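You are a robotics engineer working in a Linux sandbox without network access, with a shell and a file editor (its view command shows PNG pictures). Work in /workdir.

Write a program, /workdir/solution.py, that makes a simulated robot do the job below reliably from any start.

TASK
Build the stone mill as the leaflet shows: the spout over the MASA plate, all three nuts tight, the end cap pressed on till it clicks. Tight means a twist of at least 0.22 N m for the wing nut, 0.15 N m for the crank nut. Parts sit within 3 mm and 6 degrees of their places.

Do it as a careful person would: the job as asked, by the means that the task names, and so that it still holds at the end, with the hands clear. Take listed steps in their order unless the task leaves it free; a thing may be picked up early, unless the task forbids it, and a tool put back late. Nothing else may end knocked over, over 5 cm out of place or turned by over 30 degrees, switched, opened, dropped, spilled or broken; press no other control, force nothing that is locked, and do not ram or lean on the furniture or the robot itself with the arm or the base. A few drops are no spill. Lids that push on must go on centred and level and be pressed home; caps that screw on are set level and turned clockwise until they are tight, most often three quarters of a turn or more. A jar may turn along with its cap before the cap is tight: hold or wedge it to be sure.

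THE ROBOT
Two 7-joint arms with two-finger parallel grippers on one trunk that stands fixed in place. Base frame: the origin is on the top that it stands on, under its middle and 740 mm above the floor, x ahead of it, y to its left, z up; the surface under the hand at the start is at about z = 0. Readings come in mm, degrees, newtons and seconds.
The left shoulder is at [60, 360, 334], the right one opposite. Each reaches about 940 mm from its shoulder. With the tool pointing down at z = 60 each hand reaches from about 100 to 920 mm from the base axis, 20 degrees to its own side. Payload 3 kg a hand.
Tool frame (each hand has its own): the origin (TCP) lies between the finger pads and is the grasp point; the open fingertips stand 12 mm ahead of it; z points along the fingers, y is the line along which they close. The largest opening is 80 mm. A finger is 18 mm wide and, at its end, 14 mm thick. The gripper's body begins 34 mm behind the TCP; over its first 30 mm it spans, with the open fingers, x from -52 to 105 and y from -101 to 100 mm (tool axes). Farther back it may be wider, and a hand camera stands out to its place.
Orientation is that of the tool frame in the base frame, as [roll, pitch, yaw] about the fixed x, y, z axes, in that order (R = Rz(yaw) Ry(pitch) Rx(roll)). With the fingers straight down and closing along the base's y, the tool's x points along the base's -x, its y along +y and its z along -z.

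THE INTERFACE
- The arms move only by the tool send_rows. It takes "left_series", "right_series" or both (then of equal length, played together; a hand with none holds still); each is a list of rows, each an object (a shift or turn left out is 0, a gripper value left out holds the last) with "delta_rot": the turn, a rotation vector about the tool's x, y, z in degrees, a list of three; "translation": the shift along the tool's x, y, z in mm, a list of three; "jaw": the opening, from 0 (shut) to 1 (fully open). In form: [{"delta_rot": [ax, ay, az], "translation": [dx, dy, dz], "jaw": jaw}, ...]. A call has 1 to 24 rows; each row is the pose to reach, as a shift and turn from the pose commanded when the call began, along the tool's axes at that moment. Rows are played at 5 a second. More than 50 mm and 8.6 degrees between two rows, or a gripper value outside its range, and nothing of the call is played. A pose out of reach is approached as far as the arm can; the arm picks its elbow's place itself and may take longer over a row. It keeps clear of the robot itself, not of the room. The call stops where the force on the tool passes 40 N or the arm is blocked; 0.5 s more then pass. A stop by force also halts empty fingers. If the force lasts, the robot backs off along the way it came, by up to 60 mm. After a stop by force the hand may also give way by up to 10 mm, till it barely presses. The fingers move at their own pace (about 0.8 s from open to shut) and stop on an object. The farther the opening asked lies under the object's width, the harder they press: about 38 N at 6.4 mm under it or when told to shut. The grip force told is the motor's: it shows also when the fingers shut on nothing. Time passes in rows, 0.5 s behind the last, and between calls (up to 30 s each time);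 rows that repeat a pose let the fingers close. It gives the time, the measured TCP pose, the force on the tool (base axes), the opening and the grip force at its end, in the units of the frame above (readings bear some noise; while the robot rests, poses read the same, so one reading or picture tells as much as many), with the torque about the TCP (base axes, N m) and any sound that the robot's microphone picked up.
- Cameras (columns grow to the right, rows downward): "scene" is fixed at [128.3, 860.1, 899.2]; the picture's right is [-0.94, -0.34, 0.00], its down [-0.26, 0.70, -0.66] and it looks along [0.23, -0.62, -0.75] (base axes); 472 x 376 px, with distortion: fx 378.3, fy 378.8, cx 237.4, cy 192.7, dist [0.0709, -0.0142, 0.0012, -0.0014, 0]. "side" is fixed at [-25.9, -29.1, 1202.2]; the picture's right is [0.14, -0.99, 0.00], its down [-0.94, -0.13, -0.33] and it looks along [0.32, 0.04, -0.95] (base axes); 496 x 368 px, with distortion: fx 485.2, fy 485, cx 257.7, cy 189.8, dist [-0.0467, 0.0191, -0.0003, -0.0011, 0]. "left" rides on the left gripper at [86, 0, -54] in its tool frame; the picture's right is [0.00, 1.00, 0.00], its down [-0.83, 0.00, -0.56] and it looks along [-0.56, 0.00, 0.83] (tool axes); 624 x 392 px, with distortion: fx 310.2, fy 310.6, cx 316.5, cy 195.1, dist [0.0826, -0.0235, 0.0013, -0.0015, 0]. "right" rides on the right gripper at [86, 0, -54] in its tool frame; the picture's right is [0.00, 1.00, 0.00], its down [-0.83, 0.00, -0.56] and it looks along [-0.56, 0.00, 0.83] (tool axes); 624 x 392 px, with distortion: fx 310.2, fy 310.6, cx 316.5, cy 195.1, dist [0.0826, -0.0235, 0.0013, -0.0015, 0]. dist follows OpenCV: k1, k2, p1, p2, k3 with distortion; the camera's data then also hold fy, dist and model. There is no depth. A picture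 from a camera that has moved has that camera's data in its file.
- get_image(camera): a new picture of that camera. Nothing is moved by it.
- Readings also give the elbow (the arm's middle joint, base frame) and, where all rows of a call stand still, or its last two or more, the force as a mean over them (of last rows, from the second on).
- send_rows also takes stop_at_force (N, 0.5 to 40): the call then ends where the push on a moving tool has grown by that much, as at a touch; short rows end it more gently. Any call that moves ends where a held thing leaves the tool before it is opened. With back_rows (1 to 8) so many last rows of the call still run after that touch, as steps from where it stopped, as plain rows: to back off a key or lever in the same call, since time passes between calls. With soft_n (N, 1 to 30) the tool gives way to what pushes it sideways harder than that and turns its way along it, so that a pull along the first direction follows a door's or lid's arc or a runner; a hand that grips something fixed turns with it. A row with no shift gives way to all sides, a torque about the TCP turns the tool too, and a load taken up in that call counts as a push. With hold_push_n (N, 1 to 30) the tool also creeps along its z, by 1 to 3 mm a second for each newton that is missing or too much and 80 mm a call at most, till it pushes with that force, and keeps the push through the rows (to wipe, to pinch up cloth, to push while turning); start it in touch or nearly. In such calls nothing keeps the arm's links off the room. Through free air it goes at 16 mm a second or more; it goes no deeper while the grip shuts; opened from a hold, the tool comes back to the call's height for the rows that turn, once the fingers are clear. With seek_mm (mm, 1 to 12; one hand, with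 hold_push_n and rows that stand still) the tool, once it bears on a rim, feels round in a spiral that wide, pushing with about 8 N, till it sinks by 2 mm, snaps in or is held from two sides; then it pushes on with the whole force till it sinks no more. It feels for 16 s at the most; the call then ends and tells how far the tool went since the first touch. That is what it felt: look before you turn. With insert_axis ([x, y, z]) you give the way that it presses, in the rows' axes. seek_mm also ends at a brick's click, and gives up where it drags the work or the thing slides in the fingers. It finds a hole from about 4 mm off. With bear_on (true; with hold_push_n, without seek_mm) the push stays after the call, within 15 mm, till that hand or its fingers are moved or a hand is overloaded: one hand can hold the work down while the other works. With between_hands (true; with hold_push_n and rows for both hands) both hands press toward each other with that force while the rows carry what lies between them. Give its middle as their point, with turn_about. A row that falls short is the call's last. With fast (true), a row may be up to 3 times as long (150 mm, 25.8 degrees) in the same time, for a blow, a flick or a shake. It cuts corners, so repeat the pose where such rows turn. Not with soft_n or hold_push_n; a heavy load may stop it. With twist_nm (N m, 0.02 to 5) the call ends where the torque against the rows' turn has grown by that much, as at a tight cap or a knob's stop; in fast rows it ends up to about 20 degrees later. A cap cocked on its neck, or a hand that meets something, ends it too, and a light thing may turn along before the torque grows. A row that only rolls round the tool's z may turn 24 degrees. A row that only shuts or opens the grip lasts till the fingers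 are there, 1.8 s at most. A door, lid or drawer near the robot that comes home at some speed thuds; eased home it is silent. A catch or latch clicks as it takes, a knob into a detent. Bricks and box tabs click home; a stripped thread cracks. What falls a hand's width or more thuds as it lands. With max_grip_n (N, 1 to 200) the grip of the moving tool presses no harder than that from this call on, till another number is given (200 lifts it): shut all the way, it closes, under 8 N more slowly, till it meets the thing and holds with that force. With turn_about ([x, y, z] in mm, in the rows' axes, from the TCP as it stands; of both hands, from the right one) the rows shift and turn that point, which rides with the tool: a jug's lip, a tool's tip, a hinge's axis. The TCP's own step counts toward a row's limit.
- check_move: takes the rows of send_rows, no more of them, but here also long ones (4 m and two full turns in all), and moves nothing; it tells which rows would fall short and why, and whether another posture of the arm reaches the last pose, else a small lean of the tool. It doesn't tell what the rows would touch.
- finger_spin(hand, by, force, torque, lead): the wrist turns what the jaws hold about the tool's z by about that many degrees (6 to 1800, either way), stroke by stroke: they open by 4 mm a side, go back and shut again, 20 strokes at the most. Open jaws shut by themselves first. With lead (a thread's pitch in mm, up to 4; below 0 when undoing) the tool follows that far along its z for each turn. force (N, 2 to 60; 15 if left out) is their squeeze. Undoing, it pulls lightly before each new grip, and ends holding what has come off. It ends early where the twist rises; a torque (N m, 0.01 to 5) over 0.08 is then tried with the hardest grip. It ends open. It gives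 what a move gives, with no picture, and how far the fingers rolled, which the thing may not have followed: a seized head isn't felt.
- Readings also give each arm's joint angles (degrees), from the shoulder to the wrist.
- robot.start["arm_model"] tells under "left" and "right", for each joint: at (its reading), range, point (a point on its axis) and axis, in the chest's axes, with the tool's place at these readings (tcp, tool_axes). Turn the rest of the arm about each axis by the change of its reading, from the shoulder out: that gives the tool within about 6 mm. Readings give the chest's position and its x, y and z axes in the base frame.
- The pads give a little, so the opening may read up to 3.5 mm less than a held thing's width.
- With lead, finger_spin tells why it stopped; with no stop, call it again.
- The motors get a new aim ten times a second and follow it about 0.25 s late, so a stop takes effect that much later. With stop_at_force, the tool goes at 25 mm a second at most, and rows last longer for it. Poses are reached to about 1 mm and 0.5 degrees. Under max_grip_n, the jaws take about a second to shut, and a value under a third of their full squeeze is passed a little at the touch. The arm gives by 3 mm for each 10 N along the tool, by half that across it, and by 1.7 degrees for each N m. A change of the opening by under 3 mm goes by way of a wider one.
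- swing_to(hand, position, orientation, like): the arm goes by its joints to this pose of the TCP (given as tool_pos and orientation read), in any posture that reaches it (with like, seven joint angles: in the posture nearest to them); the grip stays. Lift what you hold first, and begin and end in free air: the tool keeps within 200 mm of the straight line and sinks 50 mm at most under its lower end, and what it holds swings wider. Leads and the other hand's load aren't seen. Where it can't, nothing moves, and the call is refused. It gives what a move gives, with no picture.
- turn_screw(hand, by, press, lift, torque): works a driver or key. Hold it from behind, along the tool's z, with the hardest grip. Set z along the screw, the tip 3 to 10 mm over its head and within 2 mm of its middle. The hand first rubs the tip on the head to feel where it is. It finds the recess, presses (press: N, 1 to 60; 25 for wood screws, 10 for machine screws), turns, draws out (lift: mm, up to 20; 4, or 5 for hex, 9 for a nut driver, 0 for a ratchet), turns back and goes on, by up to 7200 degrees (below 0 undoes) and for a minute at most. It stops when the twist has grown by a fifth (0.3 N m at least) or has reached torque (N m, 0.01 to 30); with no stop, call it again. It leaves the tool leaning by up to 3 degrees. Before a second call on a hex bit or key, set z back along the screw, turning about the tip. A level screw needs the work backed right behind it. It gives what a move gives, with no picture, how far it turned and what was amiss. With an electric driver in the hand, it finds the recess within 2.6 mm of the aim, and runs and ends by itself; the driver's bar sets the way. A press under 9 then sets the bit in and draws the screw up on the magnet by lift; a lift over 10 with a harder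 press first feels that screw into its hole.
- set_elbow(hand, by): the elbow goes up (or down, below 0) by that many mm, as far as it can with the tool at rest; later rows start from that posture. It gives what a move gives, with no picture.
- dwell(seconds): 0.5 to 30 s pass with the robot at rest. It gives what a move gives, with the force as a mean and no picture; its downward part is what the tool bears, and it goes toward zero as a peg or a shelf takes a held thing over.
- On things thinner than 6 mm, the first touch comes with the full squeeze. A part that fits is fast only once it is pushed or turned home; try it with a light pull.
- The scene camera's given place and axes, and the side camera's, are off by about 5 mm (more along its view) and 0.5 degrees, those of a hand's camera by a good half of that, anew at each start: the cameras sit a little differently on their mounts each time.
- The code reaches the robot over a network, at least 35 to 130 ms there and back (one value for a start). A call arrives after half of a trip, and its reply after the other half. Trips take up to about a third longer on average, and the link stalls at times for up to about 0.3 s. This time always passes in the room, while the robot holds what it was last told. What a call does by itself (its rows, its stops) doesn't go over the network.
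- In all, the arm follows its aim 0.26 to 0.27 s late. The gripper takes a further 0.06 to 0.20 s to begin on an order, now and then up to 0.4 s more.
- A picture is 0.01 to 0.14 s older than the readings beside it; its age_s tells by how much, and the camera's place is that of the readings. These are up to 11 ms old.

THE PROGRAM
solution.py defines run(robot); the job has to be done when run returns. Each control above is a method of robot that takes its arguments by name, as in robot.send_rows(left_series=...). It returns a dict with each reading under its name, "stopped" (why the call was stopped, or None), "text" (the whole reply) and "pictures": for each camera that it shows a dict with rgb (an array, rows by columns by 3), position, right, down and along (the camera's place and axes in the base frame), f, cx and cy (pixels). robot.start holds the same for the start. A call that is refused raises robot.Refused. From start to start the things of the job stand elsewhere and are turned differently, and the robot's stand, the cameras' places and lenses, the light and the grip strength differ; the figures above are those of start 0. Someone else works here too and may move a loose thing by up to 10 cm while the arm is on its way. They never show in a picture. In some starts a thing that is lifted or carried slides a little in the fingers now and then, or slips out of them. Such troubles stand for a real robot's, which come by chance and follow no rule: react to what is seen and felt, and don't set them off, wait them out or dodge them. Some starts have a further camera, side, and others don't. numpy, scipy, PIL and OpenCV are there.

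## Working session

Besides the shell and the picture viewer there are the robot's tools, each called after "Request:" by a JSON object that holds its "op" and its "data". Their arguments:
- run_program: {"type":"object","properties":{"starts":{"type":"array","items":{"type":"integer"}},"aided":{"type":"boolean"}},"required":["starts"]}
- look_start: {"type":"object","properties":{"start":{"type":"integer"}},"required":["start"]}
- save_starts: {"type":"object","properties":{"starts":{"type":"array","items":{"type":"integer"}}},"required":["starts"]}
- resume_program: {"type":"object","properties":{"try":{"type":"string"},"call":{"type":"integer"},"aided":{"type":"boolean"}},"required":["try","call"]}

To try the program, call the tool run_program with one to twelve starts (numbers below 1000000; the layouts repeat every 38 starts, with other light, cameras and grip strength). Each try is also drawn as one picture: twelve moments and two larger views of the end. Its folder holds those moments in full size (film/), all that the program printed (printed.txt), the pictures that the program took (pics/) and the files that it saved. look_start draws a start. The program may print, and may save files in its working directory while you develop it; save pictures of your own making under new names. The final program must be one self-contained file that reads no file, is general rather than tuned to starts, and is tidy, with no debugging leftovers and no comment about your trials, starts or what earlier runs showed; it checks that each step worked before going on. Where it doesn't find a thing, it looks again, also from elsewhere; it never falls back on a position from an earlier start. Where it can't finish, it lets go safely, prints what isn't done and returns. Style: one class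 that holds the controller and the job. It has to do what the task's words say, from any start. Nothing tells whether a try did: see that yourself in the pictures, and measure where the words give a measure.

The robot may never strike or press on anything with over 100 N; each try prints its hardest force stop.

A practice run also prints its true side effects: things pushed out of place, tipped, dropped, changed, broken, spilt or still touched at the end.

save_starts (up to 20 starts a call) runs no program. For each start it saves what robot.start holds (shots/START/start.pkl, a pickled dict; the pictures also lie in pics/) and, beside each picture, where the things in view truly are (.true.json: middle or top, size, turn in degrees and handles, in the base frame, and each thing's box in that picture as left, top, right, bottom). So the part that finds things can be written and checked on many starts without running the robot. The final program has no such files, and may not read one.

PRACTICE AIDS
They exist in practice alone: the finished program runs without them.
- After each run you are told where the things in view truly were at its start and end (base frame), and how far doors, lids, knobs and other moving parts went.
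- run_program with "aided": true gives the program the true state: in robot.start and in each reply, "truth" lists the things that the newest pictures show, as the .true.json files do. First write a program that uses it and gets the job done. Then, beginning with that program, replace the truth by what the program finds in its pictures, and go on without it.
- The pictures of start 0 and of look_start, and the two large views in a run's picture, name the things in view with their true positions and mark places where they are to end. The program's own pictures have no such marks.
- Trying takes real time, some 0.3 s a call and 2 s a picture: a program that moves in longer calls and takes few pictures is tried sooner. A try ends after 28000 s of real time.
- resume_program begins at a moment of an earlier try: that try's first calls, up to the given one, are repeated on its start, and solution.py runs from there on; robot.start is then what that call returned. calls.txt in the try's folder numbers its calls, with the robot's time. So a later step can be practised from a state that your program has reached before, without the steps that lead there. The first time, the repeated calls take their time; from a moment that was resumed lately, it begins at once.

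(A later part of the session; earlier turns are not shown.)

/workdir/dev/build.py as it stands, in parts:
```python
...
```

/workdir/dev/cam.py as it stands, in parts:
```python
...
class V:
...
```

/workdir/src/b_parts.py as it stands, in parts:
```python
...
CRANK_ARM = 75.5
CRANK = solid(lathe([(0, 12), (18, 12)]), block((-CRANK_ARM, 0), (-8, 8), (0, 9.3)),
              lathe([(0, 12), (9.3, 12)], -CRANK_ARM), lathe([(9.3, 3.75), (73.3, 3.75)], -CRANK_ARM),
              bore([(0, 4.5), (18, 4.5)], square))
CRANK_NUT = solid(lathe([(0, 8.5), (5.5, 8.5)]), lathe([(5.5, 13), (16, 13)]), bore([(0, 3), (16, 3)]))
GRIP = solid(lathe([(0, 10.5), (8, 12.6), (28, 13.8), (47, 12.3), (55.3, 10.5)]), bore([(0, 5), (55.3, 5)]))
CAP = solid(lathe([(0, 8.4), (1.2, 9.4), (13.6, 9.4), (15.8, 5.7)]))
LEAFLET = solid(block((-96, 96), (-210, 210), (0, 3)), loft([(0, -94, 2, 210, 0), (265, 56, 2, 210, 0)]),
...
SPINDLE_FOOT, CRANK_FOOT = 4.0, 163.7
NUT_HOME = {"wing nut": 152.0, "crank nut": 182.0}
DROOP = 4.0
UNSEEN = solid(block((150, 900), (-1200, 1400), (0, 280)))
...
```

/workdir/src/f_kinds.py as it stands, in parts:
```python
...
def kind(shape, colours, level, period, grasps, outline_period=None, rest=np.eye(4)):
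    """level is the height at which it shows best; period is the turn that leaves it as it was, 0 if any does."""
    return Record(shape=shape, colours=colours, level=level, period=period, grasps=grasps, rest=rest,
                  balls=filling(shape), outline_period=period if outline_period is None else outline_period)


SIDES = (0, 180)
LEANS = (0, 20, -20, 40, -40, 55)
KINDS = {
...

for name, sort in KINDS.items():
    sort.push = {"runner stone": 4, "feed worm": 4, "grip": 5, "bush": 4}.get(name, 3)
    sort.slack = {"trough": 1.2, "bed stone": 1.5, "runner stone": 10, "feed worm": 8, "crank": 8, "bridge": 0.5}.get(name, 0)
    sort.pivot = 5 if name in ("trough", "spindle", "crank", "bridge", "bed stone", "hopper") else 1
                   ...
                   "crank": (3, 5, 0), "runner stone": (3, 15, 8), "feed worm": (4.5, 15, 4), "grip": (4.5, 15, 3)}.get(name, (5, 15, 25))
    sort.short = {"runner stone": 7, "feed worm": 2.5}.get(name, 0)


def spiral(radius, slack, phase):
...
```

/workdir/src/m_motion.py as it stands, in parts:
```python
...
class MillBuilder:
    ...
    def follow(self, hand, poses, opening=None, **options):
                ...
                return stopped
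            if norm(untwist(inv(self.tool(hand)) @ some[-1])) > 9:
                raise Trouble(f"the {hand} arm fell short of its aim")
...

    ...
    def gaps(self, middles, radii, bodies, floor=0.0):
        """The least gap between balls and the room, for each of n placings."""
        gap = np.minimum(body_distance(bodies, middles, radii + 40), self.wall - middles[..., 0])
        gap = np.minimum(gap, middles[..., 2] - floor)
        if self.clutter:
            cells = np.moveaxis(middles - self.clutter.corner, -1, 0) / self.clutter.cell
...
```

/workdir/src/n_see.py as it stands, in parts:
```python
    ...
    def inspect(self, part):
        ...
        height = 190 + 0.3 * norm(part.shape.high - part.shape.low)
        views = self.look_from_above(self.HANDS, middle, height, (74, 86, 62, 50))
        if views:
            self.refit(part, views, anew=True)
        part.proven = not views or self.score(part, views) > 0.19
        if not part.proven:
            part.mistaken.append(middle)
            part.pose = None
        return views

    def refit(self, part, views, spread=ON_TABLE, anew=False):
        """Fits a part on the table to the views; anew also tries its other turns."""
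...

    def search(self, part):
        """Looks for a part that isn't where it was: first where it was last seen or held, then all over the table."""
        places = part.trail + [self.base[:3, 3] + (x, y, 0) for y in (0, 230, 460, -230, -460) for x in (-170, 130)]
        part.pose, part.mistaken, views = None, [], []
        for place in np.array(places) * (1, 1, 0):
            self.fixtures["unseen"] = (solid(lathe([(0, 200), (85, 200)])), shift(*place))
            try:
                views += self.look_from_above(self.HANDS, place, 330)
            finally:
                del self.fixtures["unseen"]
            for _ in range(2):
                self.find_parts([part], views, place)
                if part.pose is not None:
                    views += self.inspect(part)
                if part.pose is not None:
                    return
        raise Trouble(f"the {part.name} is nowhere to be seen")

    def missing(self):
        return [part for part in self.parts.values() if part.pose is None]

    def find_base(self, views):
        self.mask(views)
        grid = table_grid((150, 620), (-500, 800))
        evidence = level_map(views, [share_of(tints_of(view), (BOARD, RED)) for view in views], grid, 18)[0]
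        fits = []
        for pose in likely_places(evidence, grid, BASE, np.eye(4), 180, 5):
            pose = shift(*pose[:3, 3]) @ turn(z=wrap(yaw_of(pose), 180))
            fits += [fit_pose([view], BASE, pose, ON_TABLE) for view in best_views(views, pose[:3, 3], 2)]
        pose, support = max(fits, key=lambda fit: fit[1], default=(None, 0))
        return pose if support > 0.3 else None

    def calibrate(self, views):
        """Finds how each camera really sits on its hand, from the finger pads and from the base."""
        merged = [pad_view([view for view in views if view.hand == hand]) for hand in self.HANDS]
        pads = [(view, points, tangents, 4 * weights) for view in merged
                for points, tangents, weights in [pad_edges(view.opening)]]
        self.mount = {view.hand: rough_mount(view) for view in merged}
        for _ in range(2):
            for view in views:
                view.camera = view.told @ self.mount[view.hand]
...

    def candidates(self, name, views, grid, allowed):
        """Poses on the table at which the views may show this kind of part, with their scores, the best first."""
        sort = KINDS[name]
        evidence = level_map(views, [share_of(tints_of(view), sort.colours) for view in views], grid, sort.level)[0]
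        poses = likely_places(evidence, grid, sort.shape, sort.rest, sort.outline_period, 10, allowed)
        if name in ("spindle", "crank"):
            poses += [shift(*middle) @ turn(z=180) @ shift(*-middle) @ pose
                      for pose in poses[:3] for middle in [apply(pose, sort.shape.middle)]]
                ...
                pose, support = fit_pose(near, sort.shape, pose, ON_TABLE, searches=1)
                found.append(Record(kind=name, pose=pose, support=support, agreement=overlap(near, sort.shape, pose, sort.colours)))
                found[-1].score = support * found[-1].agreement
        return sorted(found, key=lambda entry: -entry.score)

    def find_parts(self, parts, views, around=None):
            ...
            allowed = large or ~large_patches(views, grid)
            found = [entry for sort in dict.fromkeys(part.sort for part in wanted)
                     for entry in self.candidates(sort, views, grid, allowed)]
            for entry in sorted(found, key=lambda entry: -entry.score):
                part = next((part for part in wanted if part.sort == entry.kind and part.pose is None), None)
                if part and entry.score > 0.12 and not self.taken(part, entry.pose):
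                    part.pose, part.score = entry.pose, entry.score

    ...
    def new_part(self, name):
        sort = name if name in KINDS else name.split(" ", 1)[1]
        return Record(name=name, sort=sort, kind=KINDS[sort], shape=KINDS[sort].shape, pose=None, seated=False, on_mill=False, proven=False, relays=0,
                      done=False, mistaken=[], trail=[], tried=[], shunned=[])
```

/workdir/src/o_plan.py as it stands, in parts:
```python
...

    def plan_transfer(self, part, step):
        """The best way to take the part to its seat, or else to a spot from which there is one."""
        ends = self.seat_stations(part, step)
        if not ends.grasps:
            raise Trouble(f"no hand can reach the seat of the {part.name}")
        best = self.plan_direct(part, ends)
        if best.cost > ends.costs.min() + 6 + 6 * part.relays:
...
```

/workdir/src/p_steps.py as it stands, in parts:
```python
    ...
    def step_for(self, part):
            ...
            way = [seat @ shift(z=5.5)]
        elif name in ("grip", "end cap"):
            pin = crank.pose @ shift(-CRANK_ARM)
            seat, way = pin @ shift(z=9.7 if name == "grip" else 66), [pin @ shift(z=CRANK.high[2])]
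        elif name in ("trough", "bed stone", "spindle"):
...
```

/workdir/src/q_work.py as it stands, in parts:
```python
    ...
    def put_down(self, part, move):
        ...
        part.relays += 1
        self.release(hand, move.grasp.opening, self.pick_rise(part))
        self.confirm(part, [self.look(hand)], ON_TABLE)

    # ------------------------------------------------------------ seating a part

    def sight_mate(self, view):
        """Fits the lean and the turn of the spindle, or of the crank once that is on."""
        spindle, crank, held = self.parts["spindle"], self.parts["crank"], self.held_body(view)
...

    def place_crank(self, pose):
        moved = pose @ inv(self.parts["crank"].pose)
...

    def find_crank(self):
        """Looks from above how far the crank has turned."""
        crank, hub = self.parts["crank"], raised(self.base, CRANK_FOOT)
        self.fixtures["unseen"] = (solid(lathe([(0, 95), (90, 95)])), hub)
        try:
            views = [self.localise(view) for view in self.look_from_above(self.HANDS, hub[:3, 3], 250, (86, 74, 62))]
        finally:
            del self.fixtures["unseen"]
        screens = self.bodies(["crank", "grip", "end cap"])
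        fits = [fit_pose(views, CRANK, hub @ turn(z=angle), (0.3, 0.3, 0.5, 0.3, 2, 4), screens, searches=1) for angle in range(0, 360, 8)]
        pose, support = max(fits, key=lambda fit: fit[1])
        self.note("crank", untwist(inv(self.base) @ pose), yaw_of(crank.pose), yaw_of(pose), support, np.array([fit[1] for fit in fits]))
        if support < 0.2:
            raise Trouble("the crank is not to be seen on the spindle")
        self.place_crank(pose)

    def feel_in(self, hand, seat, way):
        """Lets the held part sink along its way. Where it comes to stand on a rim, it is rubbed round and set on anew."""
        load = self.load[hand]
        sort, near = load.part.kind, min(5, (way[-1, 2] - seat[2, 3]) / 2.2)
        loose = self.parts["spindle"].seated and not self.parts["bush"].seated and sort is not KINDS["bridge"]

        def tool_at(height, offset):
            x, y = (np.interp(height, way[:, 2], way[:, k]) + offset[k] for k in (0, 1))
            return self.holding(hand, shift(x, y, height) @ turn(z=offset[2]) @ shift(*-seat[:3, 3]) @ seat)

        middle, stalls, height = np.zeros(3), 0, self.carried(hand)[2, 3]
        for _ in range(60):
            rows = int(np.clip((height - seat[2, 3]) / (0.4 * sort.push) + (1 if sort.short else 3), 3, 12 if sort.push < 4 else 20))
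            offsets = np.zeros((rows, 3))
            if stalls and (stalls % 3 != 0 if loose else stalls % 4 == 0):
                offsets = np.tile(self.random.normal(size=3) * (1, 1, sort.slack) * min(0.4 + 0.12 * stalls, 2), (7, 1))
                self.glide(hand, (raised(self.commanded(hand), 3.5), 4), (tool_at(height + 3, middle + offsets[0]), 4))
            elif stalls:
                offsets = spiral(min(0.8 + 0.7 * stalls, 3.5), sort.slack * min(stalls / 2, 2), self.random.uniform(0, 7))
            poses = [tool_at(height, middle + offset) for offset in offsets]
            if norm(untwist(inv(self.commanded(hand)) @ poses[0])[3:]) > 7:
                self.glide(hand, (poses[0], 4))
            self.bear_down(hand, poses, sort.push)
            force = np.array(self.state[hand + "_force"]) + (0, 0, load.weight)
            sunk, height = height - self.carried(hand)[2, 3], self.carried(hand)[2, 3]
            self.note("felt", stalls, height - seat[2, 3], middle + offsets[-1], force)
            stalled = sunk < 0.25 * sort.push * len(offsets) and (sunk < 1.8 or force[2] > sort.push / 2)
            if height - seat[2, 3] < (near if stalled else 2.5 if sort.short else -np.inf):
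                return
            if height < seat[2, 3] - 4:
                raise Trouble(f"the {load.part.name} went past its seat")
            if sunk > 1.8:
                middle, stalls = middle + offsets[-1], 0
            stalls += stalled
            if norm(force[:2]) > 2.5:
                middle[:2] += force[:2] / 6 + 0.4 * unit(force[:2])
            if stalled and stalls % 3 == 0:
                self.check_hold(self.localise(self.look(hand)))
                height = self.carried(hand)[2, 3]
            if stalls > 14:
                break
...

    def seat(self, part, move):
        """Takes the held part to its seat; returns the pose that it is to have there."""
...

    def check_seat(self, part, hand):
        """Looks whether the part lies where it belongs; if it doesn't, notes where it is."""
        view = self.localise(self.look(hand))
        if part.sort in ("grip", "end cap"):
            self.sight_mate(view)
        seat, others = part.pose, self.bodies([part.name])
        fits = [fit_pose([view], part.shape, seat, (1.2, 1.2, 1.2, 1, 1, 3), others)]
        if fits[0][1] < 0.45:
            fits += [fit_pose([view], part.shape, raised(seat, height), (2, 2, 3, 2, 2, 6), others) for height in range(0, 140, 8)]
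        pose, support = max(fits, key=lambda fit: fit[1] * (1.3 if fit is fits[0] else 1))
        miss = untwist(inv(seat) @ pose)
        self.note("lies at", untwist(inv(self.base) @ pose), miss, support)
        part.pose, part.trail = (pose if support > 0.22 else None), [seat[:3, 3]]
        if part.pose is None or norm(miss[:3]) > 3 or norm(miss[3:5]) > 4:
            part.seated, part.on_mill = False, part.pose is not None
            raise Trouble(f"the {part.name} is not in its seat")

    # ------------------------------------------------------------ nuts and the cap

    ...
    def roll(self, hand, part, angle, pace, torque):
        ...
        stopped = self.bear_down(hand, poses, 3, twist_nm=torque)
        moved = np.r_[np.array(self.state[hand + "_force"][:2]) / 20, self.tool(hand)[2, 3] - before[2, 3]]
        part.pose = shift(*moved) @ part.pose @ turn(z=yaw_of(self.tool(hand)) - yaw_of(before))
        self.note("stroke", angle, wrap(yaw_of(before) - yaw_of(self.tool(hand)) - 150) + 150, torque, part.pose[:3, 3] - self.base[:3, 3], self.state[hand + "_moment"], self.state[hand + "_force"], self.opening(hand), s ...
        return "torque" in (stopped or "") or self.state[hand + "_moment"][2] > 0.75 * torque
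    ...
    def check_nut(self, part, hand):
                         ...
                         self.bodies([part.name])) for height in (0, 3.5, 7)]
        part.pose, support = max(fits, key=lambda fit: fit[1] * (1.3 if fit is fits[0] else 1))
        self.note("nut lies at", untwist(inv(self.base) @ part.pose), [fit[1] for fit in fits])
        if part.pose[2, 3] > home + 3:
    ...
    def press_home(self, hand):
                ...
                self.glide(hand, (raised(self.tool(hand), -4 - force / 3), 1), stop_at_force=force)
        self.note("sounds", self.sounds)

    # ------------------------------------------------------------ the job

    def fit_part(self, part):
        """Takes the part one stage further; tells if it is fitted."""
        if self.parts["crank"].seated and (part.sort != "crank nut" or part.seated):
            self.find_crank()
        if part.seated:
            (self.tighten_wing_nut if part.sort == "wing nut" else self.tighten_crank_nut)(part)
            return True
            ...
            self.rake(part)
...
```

```bash
cd /workdir; cp -r src dev/src_bak_027; cat > /tmp/e1.py <<'EOF'
import sys;sys.path.insert(0,'dev')
from sub import *
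# --- parts
sub('b_parts.py','''CRANK = solid(lathe([(0, 12), (18, 12)]), block((-CRANK_ARM, 0), (-8, 8), (0, 9.3)),
              lathe([(0, 12), (9.3, 12)], -CRANK_ARM), lathe([(9.3, 3.75), (73.3, 3.75)], -CRANK_ARM),''',
'''CRANK = solid(lathe([(0, 12), (18, 12)]), block((-CRANK_ARM, 0), (-8, 8), (0, 9.3)),
              lathe([(0, 12), (9.3, 12)], -CRANK_ARM), lathe([(9.3, 3.75), (72.3, 3.75), (73.3, 2.8)], -CRANK_ARM),''')
sub('b_parts.py','''GRIP = solid(lathe([(0, 10.5), (8, 12.6), (28, 13.8), (47, 12.3), (55.3, 10.5)]), bore([(0, 5), (55.3, 5)]))
''','''GRIP_PROFILE, GRIP_FOOT = np.array([(0, 10.5), (8, 12.6), (28, 13.8), (47, 12.3), (55.3, 10.5)]), 9.5
GRIP = solid(lathe(GRIP_PROFILE), bore([(0, 5), (55.3, 5)]))
CRANK_WITH_GRIP = solid(lathe(GRIP_PROFILE + (GRIP_FOOT, 0), -CRANK_ARM), *CRANK.lofts)
''')
sub('b_parts.py','''NUT_HOME = {"wing nut": 152.0, "crank nut": 182.0}
''','''NUT_HOME = {"wing nut": 151.7, "crank nut": 182.3}
NUT_LEAD = {"wing nut": 1.25, "crank nut": 1.0}
ON_PIN = ("grip", "end cap")
''')
sub('b_parts.py','''ORDER =''','''NEIGHBOURS = ((610, 110), (690, 280))
ORDER =''')
sub('p_steps.py','''elif name in ("grip", "end cap"):''','''elif name in ON_PIN:''')
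sub('p_steps.py','''shift(z=9.7 if name''','''shift(z=GRIP_FOOT if name''')
# --- motion
sub('m_motion.py','''            if norm(untwist(inv(self.tool(hand)) @ some[-1])) > 9:''','''            if norm(untwist(inv(self.tool(hand)) @ some[-1])) > 9 + 0.3 * norm(self.state[hand + "_force"]):''')
sub('m_motion.py','''        """The least gap between balls and the room, for each of n placings."""
        gap = np.minimum(body_distance(bodies, middles, radii + 40), self.wall - middles[..., 0])
        gap = np.minimum(gap, middles[..., 2] - floor)
''','''        """The least gap between balls and the room, for each of n placings; far to the sides, unseen things may stand."""
        x, y, z = np.moveaxis(middles, -1, 0)
        gap = np.minimum(body_distance(bodies, middles, radii + 40), np.minimum(self.wall - x, z - floor))
        for aside, height in NEIGHBOURS if self.base is not None else ():
            gap = np.minimum(gap, np.maximum(aside - np.abs(y - self.base[1, 3]), np.maximum(100 - x, z - height)))
''')
# --- kinds
sub('f_kinds.py','''    return Record(shape=shape, colours=colours, level=level, period=period, grasps=grasps, rest=rest,
''','''    return Record(shape=shape, colours=colours, level=level, period=period, grasps=grasps, rest=rest, righted=[],
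''')
sub('f_kinds.py','''SIDES = (0, 180)
''','''def resting(shape, attitude):
    """The pose with this attitude in which the shape touches the table, with its middle over the origin."""
    skin = np.vstack([outline(piece, section, 3)[0] for piece in shape.lofts if not piece.hole for section in piece.sections])
    pose = attitude @ shift(*-shape.middle)
    return raised(pose, -apply(pose, skin)[:, 2].min())


def tipped(sort, angle, spin=0, point=None, width=None, reversible=False):
    """A kind as it lies when it has tipped over by the angle, to be pinched at the point or else as usual.

    Let go in a righted pose, it stands up, or falls on its side if it was upside down.
    """
    tilts = [angle, max(angle - 78, 0)] + [angle + 78] * reversible
    rest, *righted = (resting(sort.shape, turn(y=tilt) @ turn(z=spin)) for tilt in tilts)
    grasps = [pinch(apply(rest, point), side, lean, width, abs(lean) / 50, 14)
              for side, lean in product(SIDES, range(-42, 55, 6))] if point else []
    for grasp in grasps:
        grasp.pose = inv(rest) @ grasp.pose
        for pose in (rest, righted[0], rest):
            grasp.pose = inv(pose) @ raised(pose @ grasp.pose, max(1.5 - lowest_tip(pose @ grasp.pose), 0))
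    return Record(**{**vars(sort), "rest": rest, "righted": righted, "grasps": grasps or sort.grasps, "period": 360, "leeway": (3, 3, 2),
                     "outline_period": 0 if angle == 180 else 180 if reversible else 360, "level": apply(rest, sort.shape.middle)[2]})


SIDES = (0, 180)
''')
sub('f_kinds.py','''
for name, sort in KINDS.items():
''','''TIPPED = {
    "feed worm": [(90, 0, (0, 0, 25), 25, True)],
    "grip": [(90, 0, (0, 0, 27.6), 27, True)],
    "hopper": [(60,), (180, 0, (0, 0, 5), 59)],
    "bush": [(angle, 0, (0, 0, 17), 28) for angle in (68, 90, 180)],
    "crank nut": [(angle, 0, (0, 0, 11), 26) for angle in (90, 180)],
    "end cap": [(angle, 0, (0, 0, 8), 19) for angle in (90, 180)],
    "wing nut": [(97, 90, (0, 0, 17), 35), (51, 0, (0, 0, 6), 16)],
    "crank": [(97, spin, (-CRANK_ARM, 0, 45), 7.6) for spin in (90, -90)],
}

for name, sort in KINDS.items():
''')
sub('f_kinds.py','''    sort.short = {"runner stone": 7, "feed worm": 2.5}.get(name, 0)
''','''    sort.short = {"runner stone": 7, "feed worm": 2.5}.get(name, 0)
    sort.tipped = [tipped(sort, *way) for way in TIPPED.get(name, ())]
''')
# --- seeing
sub('n_see.py','''        views = self.look_from_above(self.HANDS, middle, height, (74, 86, 62, 50))
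        if views:
            self.refit(part, views, anew=True)
''','''        views = self.look_from_above(self.HANDS, middle, height, (74, 86, 62, 50))
        if views and part.strayed and KINDS[part.sort].tipped:
            views += self.look_from_above([views[0].hand], middle, height - 60, (46, 58))
            self.find_attitude(part, views)
        if views:
            self.refit(part, views, anew=True)
''')
sub('n_see.py','''    def refit(self''','''    def find_attitude(self, part, views):
        """Finds from close views which way up a part lies that may have fallen."""
        upright, others, fits = KINDS[part.sort], self.bodies([part.name]), []
        place = shift(*apply(part.pose, part.shape.middle)[:2])
        self.mask(views, others)
        for sort in [upright] + upright.tipped:
            rest = resting(part.shape, sort.rest)
            pose, support = max((fit_pose(views, part.shape, place @ turn(z=yaw) @ rest, (4, 4, 0.01, 0.01, 0.01, 12), others, place)
                                 for yaw in range(0, sort.outline_period or 1, 30)), key=lambda fit: fit[1])
            fits.append((support * overlap(views, part.shape, pose, sort.colours) * (0.9 if sort.righted else 1), sort, pose))
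        self.note("attitude", [(round(fit[0], 2), round(tilt_of(fit[2]))) for fit in fits])
        _, part.kind, part.pose = max(fits, key=lambda fit: fit[0])

    def refit(self''')
cut('n_see.py','    def search(self, part):','    def missing(self)','''    def search(self, part):
        """Looks for a part that isn't where it was: where it was last seen or held, in the mill, then all over the table."""
        places = part.trail + [self.base[:3, 3] + (x, y, 0) for y in (0, 230, 460, -230, -460) for x in (-170, 130)]
        part.pose, part.mistaken, part.strayed, part.on_mill, views = None, [], True, False, []
        for count, place in enumerate(np.array(places) * (1, 1, 0)):
            if count == len(part.trail) and self.find_in_mill(part):
                return
            self.fixtures["unseen"] = (solid(lathe([(0, 200), (85, 200)])), shift(*place))
            try:
                views += self.look_from_above(self.HANDS, place, 330)
            finally:
                del self.fixtures["unseen"]
            for _ in range(2):
                self.find_parts([part], views, place)
                if part.pose is not None:
                    views += self.inspect(part)
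                if part.pose is not None:
                    return
        raise Trouble(f"the {part.name} is nowhere to be seen")

    def find_in_mill(self, part):
        """Looks whether a part that was lost over its seat has slid down its way; tells if so."""
        part.kind = KINDS[part.sort]
        seats = self.step_for(part).poses
        if not part.trail or norm((part.trail[-1] - apply(seats[0], part.shape.middle))[:2]) > 25:
            return False
        seats = [raised(seat, -part.kind.short) for seat in seats[::len(seats) // 12 or 1]]
        self.look_at_seat(part, seats if part.kind.period else seats[:1], 1.1, 0.35)
        if part.sort in NUT_HOME or part.sort == "end cap":
            part.seated, part.on_mill = False, part.pose is not None
        return part.pose is not None

    def look_at_seat(self, part, seats, trust, least):
        """Finds from the side whether the part is in one of the seats, stuck above it, or not there at all."""
        part.pose, middle = None, apply(seats[0], part.shape.middle)
        self.fixtures["unseen"] = (solid(lathe([(0, part_span(part.shape) / 2), (160, part_span(part.shape) / 2)])), shift(*middle[:2], 100))
        try:
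            views = self.look_from_above(self.HANDS, middle + (0, 0, 30), 190, (46, 58, 70))
        finally:
            del self.fixtures["unseen"]
        views, others = [self.localise(view) for view in views], self.bodies()
        fits = [(*fit_pose(views, part.shape, raised(seat, height), (1.5, 1.5, 3 if height else 1.2, 1.5, 1.5, 5), others), seat, height)
                for seat in seats for height in range(0, 140, 7)]
        pose, support, seat, height = max(fits, key=lambda fit: fit[1] * (1 if fit[3] else trust))
        miss = untwist(inv(seat) @ pose)
        self.note("from the side", untwist(inv(self.base) @ pose), miss, support, np.array([fit[1] for fit in fits]))
        part.pose = pose if support > least else None
        part.seated = part.pose is not None and norm(miss[:3]) < 3 and norm(miss[3:5]) < 4
        part.on_mill = part.pose is not None and not part.seated

''')
sub('n_see.py','''    def candidates(self, name, views, grid, allowed):
        """Poses on the table at which the views may show this kind of part, with their scores, the best first."""
        sort = KINDS[name]
''','''    def candidates(self, sort, views, grid, allowed):
        """Poses on the table at which the views may show this kind of part, with their scores."""
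''')
sub('n_see.py','''        if name in ("spindle", "crank"):
            poses +=''','''        if sort.shape is SPINDLE or sort.shape is CRANK:
            poses +=''')
sub('n_see.py','''Record(kind=name, pose=pose, support=support, agreement=overlap(near, sort.shape, pose, sort.colours)))
                found[-1].score = support * found[-1].agreement
        return sorted(found, key=lambda entry: -entry.score)''','''Record(kind=sort, pose=pose, score=support * overlap(near, sort.shape, pose, sort.colours)))
        return found''')
sub('n_see.py','''            found = [entry for sort in dict.fromkeys(part.sort for part in wanted)
                     for entry in self.candidates(sort, views, grid, allowed)]
            for entry in sorted(found, key=lambda entry: -entry.score):
                part = next((part for part in wanted if part.sort == entry.kind and part.pose is None), None)
                if part and entry.score > 0.12 and not self.taken(part, entry.pose):
                    part.pose, part.score = entry.pose, entry.score''','''            sorts = [KINDS[name] for name in dict.fromkeys(part.sort for part in wanted)]
            sorts += [way for sort in sorts for way in sort.tipped if around is not None]
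            found = [entry for sort in sorts for entry in self.candidates(sort, views, grid, allowed)]
            for entry in sorted(found, key=lambda entry: -entry.score):
                part = next((part for part in wanted if part.shape is entry.kind.shape and part.pose is None), None)
                if part and entry.score > 0.12 and not self.taken(part, entry.pose):
                    part.pose, part.kind = entry.pose, entry.kind''')
sub('n_see.py','''seated=False, on_mill=False, proven=False, relays=0,
                      done=False,''','''seated=False, on_mill=False,
                      proven=False, strayed=False, relays=0, done=False,''')
# --- planning
sub('o_plan.py','''    def plan_transfer(self, part, step):
        """The best way to take the part to its seat, or else to a spot from which there is one."""
        ends = self.seat_stations(part, step)
        if not ends.grasps:
            raise Trouble(f"no hand can reach the seat of the {part.name}")
''','''    def righting_stations(self, part):
        """Where and how a part that has tipped over can be let go so that it stands up."""
        spots = [apply(poses[0], part.shape.middle)[:2] for poses in self.free_poses(part)[:5]]
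        poses = [shift(*spot) @ turn(z=yaw) @ pose for spot, yaw, pose in product(spots, range(0, 360, 30), part.kind.righted)]
        grasps = [grasp for grasp in part.kind.grasps if (part.kind.rest @ grasp.pose)[2, 2] < -0.55]
        return self.handiest(self.stations(part, poses, grasps, 40), 300)

    def plan_transfer(self, part, ends):
        """The best way to take the part to one of the stations, or else to a spot from which there is one."""
        if not ends.grasps:
            raise Trouble(f"no hand can take the {part.name} to its place")
''')
# --- work
sub('q_work.py','''        self.release(hand, move.grasp.opening, self.pick_rise(part))
        self.confirm(part, [self.look(hand)], ON_TABLE)

    # ---''','''        self.release(hand, move.grasp.opening, self.pick_rise(part))
        if part.kind.righted:
            part.pose, part.trail = None, [apply(pose, part.shape.middle)]
        else:
            self.confirm(part, [self.look(hand)], ON_TABLE)

    # ---''')
cut('q_work.py','    def sight_mate(self','    def place_crank','''    def fit_crank(self, views, yaw, spread, held=()):
        """The crank's pose near this yaw that suits the views best, and its support."""
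        shape = CRANK_WITH_GRIP if self.parts["grip"].seated else CRANK
        pose = shift(*self.base[:2, 3], CRANK_FOOT) @ turn(z=yaw)
        return fit_pose(views, shape, pose, spread, self.bodies(("crank",) + ON_PIN) + list(held))

    def sight_mate(self, view):
        """Fits the lean and the turn of the spindle, or of the crank once that is on."""
        spindle, crank, held = self.parts["spindle"], self.parts["crank"], self.held_body(view)
        if crank.seated:
            droop = 0.2 if self.parts["crank nut"].done else 2.5
            pose, support = self.fit_crank([view], yaw_of(crank.pose), (0.5, 0.5, 0.3, droop, droop, 3), held)
            self.note("mate", untwist(inv(self.base) @ pose), support)
            if support > 0.15:
                self.place_crank(pose)
        elif spindle.seated:
            lean = 0.05 if self.parts["bush"].seated else 0.5
            upright = shift(*self.base[:2, 3], SPINDLE_FOOT) @ turn(z=yaw_of(spindle.pose))
            spindle.pose, support = fit_pose([view], SPINDLE, upright, (0.3, 0.3, 0.1, lean, lean, 6), self.bodies(["spindle"]) + held)
            self.note("mate", untwist(inv(self.base) @ spindle.pose), support)

''')
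cut('q_work.py','    def find_crank(self','    def feel_in','''    def find_crank(self):
        """Looks from above how far the crank has turned, and from lower down as well if that leaves a doubt."""
        hub, before, views = raised(self.base, CRANK_FOOT), yaw_of(self.parts["crank"].pose), []
        droop = 0.3 if self.parts["crank nut"].done else 2
        for height, elevations in ((250, (86, 74, 62)), (210, (58, 46)), (300, (70, 82))):
            self.fixtures["unseen"] = (solid(lathe([(0, 95), (90, 95)])), hub)
            try:
                more = self.look_from_above(self.HANDS, hub[:3, 3], height, elevations)
            finally:
                del self.fixtures["unseen"]
            views += [self.localise(view) for view in more]
            fits = [self.fit_crank(views, before + angle, (0.3, 0.3, 0.5, droop, droop, 4)) for angle in range(-176, 180, 8)]
            pose, support = max(fits, key=lambda fit: fit[1] * (1.3 if abs(wrap(yaw_of(fit[0]) - before)) < 15 else 1))
            self.note("crank", untwist(inv(self.base) @ pose), before, yaw_of(pose), support, np.array([fit[1] for fit in fits]))
            if support > 0.3:
                break
        if support < 0.15:
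            raise Trouble("the crank is not to be seen on the spindle")
        self.place_crank(pose)

''')
cut('q_work.py','    def feel_in(self','    def seat(self','''    def feel_in(self, hand, seat, way):
        """Lets the held part sink along its way. Where it comes to stand on a rim, it is rubbed round or set on anew.

        Rubbing would drag the crank along, so on its pin the part is always lifted and aimed again.
        """
        load = self.load[hand]
        sort, near, on_pin = load.part.kind, min(5, (way[-1, 2] - seat[2, 3]) / 2.2), load.part.sort in ON_PIN
        loose = self.parts["spindle"].seated and not self.parts["bush"].seated and sort is not KINDS["bridge"]

        def tool_at(height, offset):
            x, y = (np.interp(height, way[:, 2], way[:, k]) + offset[k] for k in (0, 1))
            return self.holding(hand, shift(x, y, height) @ turn(z=offset[2]) @ shift(*-seat[:3, 3]) @ seat)

        middle, stalls, height = np.zeros(3), 0, self.carried(hand)[2, 3]
        for _ in range(60):
            rows = int(np.clip((height - seat[2, 3]) / (0.4 * sort.push) + (1 if sort.short else 3), 3, 12 if sort.push < 4 else 20))
            offsets = np.zeros((rows, 3))
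            if stalls and (on_pin or (stalls % 3 != 0 if loose else stalls % 4 == 0)):
                offsets = np.tile(self.random.normal(size=3) * (1, 1, sort.slack) * min(0.4 + 0.12 * stalls, 2), (7, 1))
                self.glide(hand, (raised(self.commanded(hand), 3.5), 4), (tool_at(height + 3, middle + offsets[0]), 4))
            elif stalls:
                offsets = spiral(min(0.8 + 0.7 * stalls, 3.5), sort.slack * min(stalls / 2, 2), self.random.uniform(0, 7))
            poses = [tool_at(height, middle + offset) for offset in offsets]
            if norm(untwist(inv(self.commanded(hand)) @ poses[0])[3:]) > 7:
                self.glide(hand, (poses[0], 4))
            self.bear_down(hand, poses, sort.push)
            force = np.array(self.state[hand + "_force"]) + (0, 0, load.weight)
            sunk, height = height - self.carried(hand)[2, 3], self.carried(hand)[2, 3]
            self.note("felt", stalls, height - seat[2, 3], middle + offsets[-1], force)
            stalled = sunk < 0.25 * sort.push * len(offsets) and (sunk < 1.8 or force[2] > sort.push / 2)
            if height < seat[2, 3] - 4:
                raise Trouble(f"the {load.part.name} went past its seat")
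            if height - seat[2, 3] < (near if stalled else 2.5 if sort.short else -np.inf):
                return
            if sunk > 1.8:
                middle, stalls = middle + offsets[-1], 0
            stalls += stalled
            if norm(force[:2]) > 2.5:
                middle[:2] += force[:2] / 6 + 0.4 * unit(force[:2])
            if stalled and on_pin:
                self.glide(hand, (tool_at(way[-1, 2] + 14, middle), 5))
                self.sight_mate(self.localise(self.check_hold(self.look(hand))))
                way, middle = self.step_for(load.part).way, np.zeros(3)
                height = way[-1, 2]
            elif stalled and stalls % 3 == 0:
                self.check_hold(self.localise(self.look(hand)))
                height = self.carried(hand)[2, 3]
            if stalls > 14:
                break
        raise Trouble(f"the {load.part.name} would not go down")

''')
cut('q_work.py','    def check_seat(self','    # ------------------------------------------------------------ nuts','''    def check_seat(self, part, hand):
        """Looks whether the part lies where it belongs, in doubt from the side as well."""
        view = self.localise(self.look(hand))
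        if part.sort in ON_PIN:
            self.sight_mate(view)
        seat, part.trail = part.pose, [apply(part.pose, part.shape.middle)]
        part.pose, support = fit_pose([view], part.shape, seat, (1.2, 1.2, 1.2, 1, 1, 3), self.bodies([part.name]))
        miss = untwist(inv(seat) @ part.pose)
        self.note("lies at", untwist(inv(self.base) @ part.pose), miss, support)
        if support < 0.4 or norm(miss[:3]) > 3 or norm(miss[3:5]) > 4:
            self.look_at_seat(part, [seat], 1.5, 0.15)
        if not part.seated:
            raise Trouble(f"the {part.name} is not in its seat")

''')
sub('q_work.py','''        moved = np.r_[np.array(self.state[hand + "_force"][:2]) / 20, self.tool(hand)[2, 3] - before[2, 3]]
        part.pose = shift(*moved) @ part.pose @ turn(z=yaw_of(self.tool(hand)) - yaw_of(before))
        self.note("stroke", angle, wrap(yaw_of(before) - yaw_of(self.tool(hand)) - 150) + 150, torque''','''        rolled = wrap(yaw_of(before) - yaw_of(self.tool(hand)) - 150) + 150
        sunk = min(NUT_LEAD[part.sort] * rolled / 360, part.pose[2, 3] - NUT_HOME[part.sort])
        part.pose = shift(*np.array(self.state[hand + "_force"][:2]) / 20, -sunk) @ part.pose @ turn(z=-rolled)
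        self.note("stroke", angle, rolled, torque''')
sub('q_work.py','''        part.pose, support = max(fits, key=lambda fit: fit[1] * (1.3 if fit is fits[0] else 1))
        self.note("nut lies''','''        reckoned = part.pose[2, 3]
        part.pose = max(fits, key=lambda fit: fit[1] * (1.5 if abs(fit[0][2, 3] - reckoned) < 2 else 1))[0]
        self.note("nut lies''')
sub('q_work.py','''        self.note("sounds", self.sounds)
''','''        self.note("sounds", self.sounds)
        if not self.clicked():
            raise Trouble("the end cap did not click")
''')
sub('q_work.py','''        if self.parts["crank"].seated and (part.sort != "crank nut" or part.seated):
            self.find_crank()
        if part.seated:
            (self.tighten_wing_nut if part.sort == "wing nut" else self.tighten_crank_nut)(part)
            return True
''','''        if part.kind.righted:
            move = self.plan_transfer(part, self.righting_stations(part))
            self.note("righting", part.name, move.hand, move.final, move.cost, untwist(part.pose @ move.grasp.pose @ DOWN), untwist(move.pose @ move.grasp.pose @ DOWN))
            self.pick(part, move)
            self.put_down(part, move)
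            return False
        if part.seated and part.sort not in NUT_HOME:
            return True
        if self.parts["crank"].seated and (part.sort != "crank nut" or part.seated):
            self.find_crank()
        if part.seated:
            (self.tighten_wing_nut if part.sort == "wing nut" else self.tighten_crank_nut)(part)
            return True
''')
sub('q_work.py','''        move = self.plan_transfer(part, step)
''','''        move = self.plan_transfer(part, self.seat_stations(part, step))
''')
sub('q_work.py','''        if not load and self.gripping(hand):
            self.set_jaws(hand, self.opening(hand) + 30)
''','''        if not load and (self.gripping(hand) or self.opening(hand) < 12):
            self.set_jaws(hand, self.opening(hand) + 30)
''')
sub('q_work.py','''        for _ in range(12):
            try:''','''        for _ in range(16):
            try:''')
sub('q_work.py','''                part.done = part.sort != "end cap" or self.clicked()
''','''                part.done = True
''')
EOF
python3 /tmp/e1.py && python3 dev/build.py && python3 dev/undef.py; cd dev; python3 - <<'EOF'
from dv import *
for n,k in KINDS.items():
    for t in k.tipped:print(n,round(tilt_of(t.rest)),apply(t.rest,k.shape.middle),len(t.grasps))
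EOF
```

```text
unknown attrs {'shape'}
hopper 60 [ 0.    0.   39.51] 144
hopper 180 [ 0.  0. 27.] 34
crank 97 [0.   0.   9.56] 34
crank 97 [0.   0.   9.64] 34
feed worm 90 [ 0.    0.   12.18] 34
grip 90 [ 0.    0.   13.78] 34
bush 68 [ 0.    0.   12.22] 34
bush 90 [ 0.    0.   13.98] 34
bush 180 [ 0.  0. 11.] 34
crank nut 90 [ 0.    0.   12.98] 34
crank nut 180 [0. 0. 8.] 34
wing nut 97 [0.   0.   7.68] 34
wing nut 51 [ 0.    0.   13.42] 34
end cap 90 [0.   0.   9.39] 34
end cap 180 [0.  0.  7.9] 34
```

```bash
cd /workdir; ls; wc -l src/*.py; cat dev/mk.sh; cat dev/h13.py; cat dev/build.py
```

```text
dev
pics
runs
shots
solution.py
src
start0
v
   146 src/a_geom.py
    60 src/b_parts.py
   159 src/c_arm.py
   285 src/d_vision.py
   198 src/e_find.py
   143 src/f_kinds.py
   342 src/m_motion.py
   294 src/n_see.py
   211 src/o_plan.py
    42 src/p_steps.py
   527 src/q_work.py
  2407 total
#!/bin/bash
cd /workdir; cat dev/hook_base.py $1 > dev/_h.py; python3 dev/build.py dev/_h.py; python3 -c "import solution"; date
def run(robot):
    b=Dev(Spy(robot))
    sv=b.survey
    def survey():
        sv();b.save('survey');log('BASE',b.base[:2,3],yaw_of(b.base),b.wall,[untwist(m) for m in b.mount.values()])
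    b.survey=survey
    try:b.run()
    except Exception:log('CRASH',traceback.format_exc());print(traceback.format_exc()[-600:])
    print('t',b.state['t'],'cpu',round(time.process_time()))
import glob,sys
src=''.join(open(f).read() for f in sorted(glob.glob('/workdir/src/*.py')))
open('/workdir/dev/mill.py','w').write(src)
if len(sys.argv)>1:
    extra=open(sys.argv[1]).read() if sys.argv[1]!='final' else ''
    open('/workdir/solution.py','w').write(src+extra)
```

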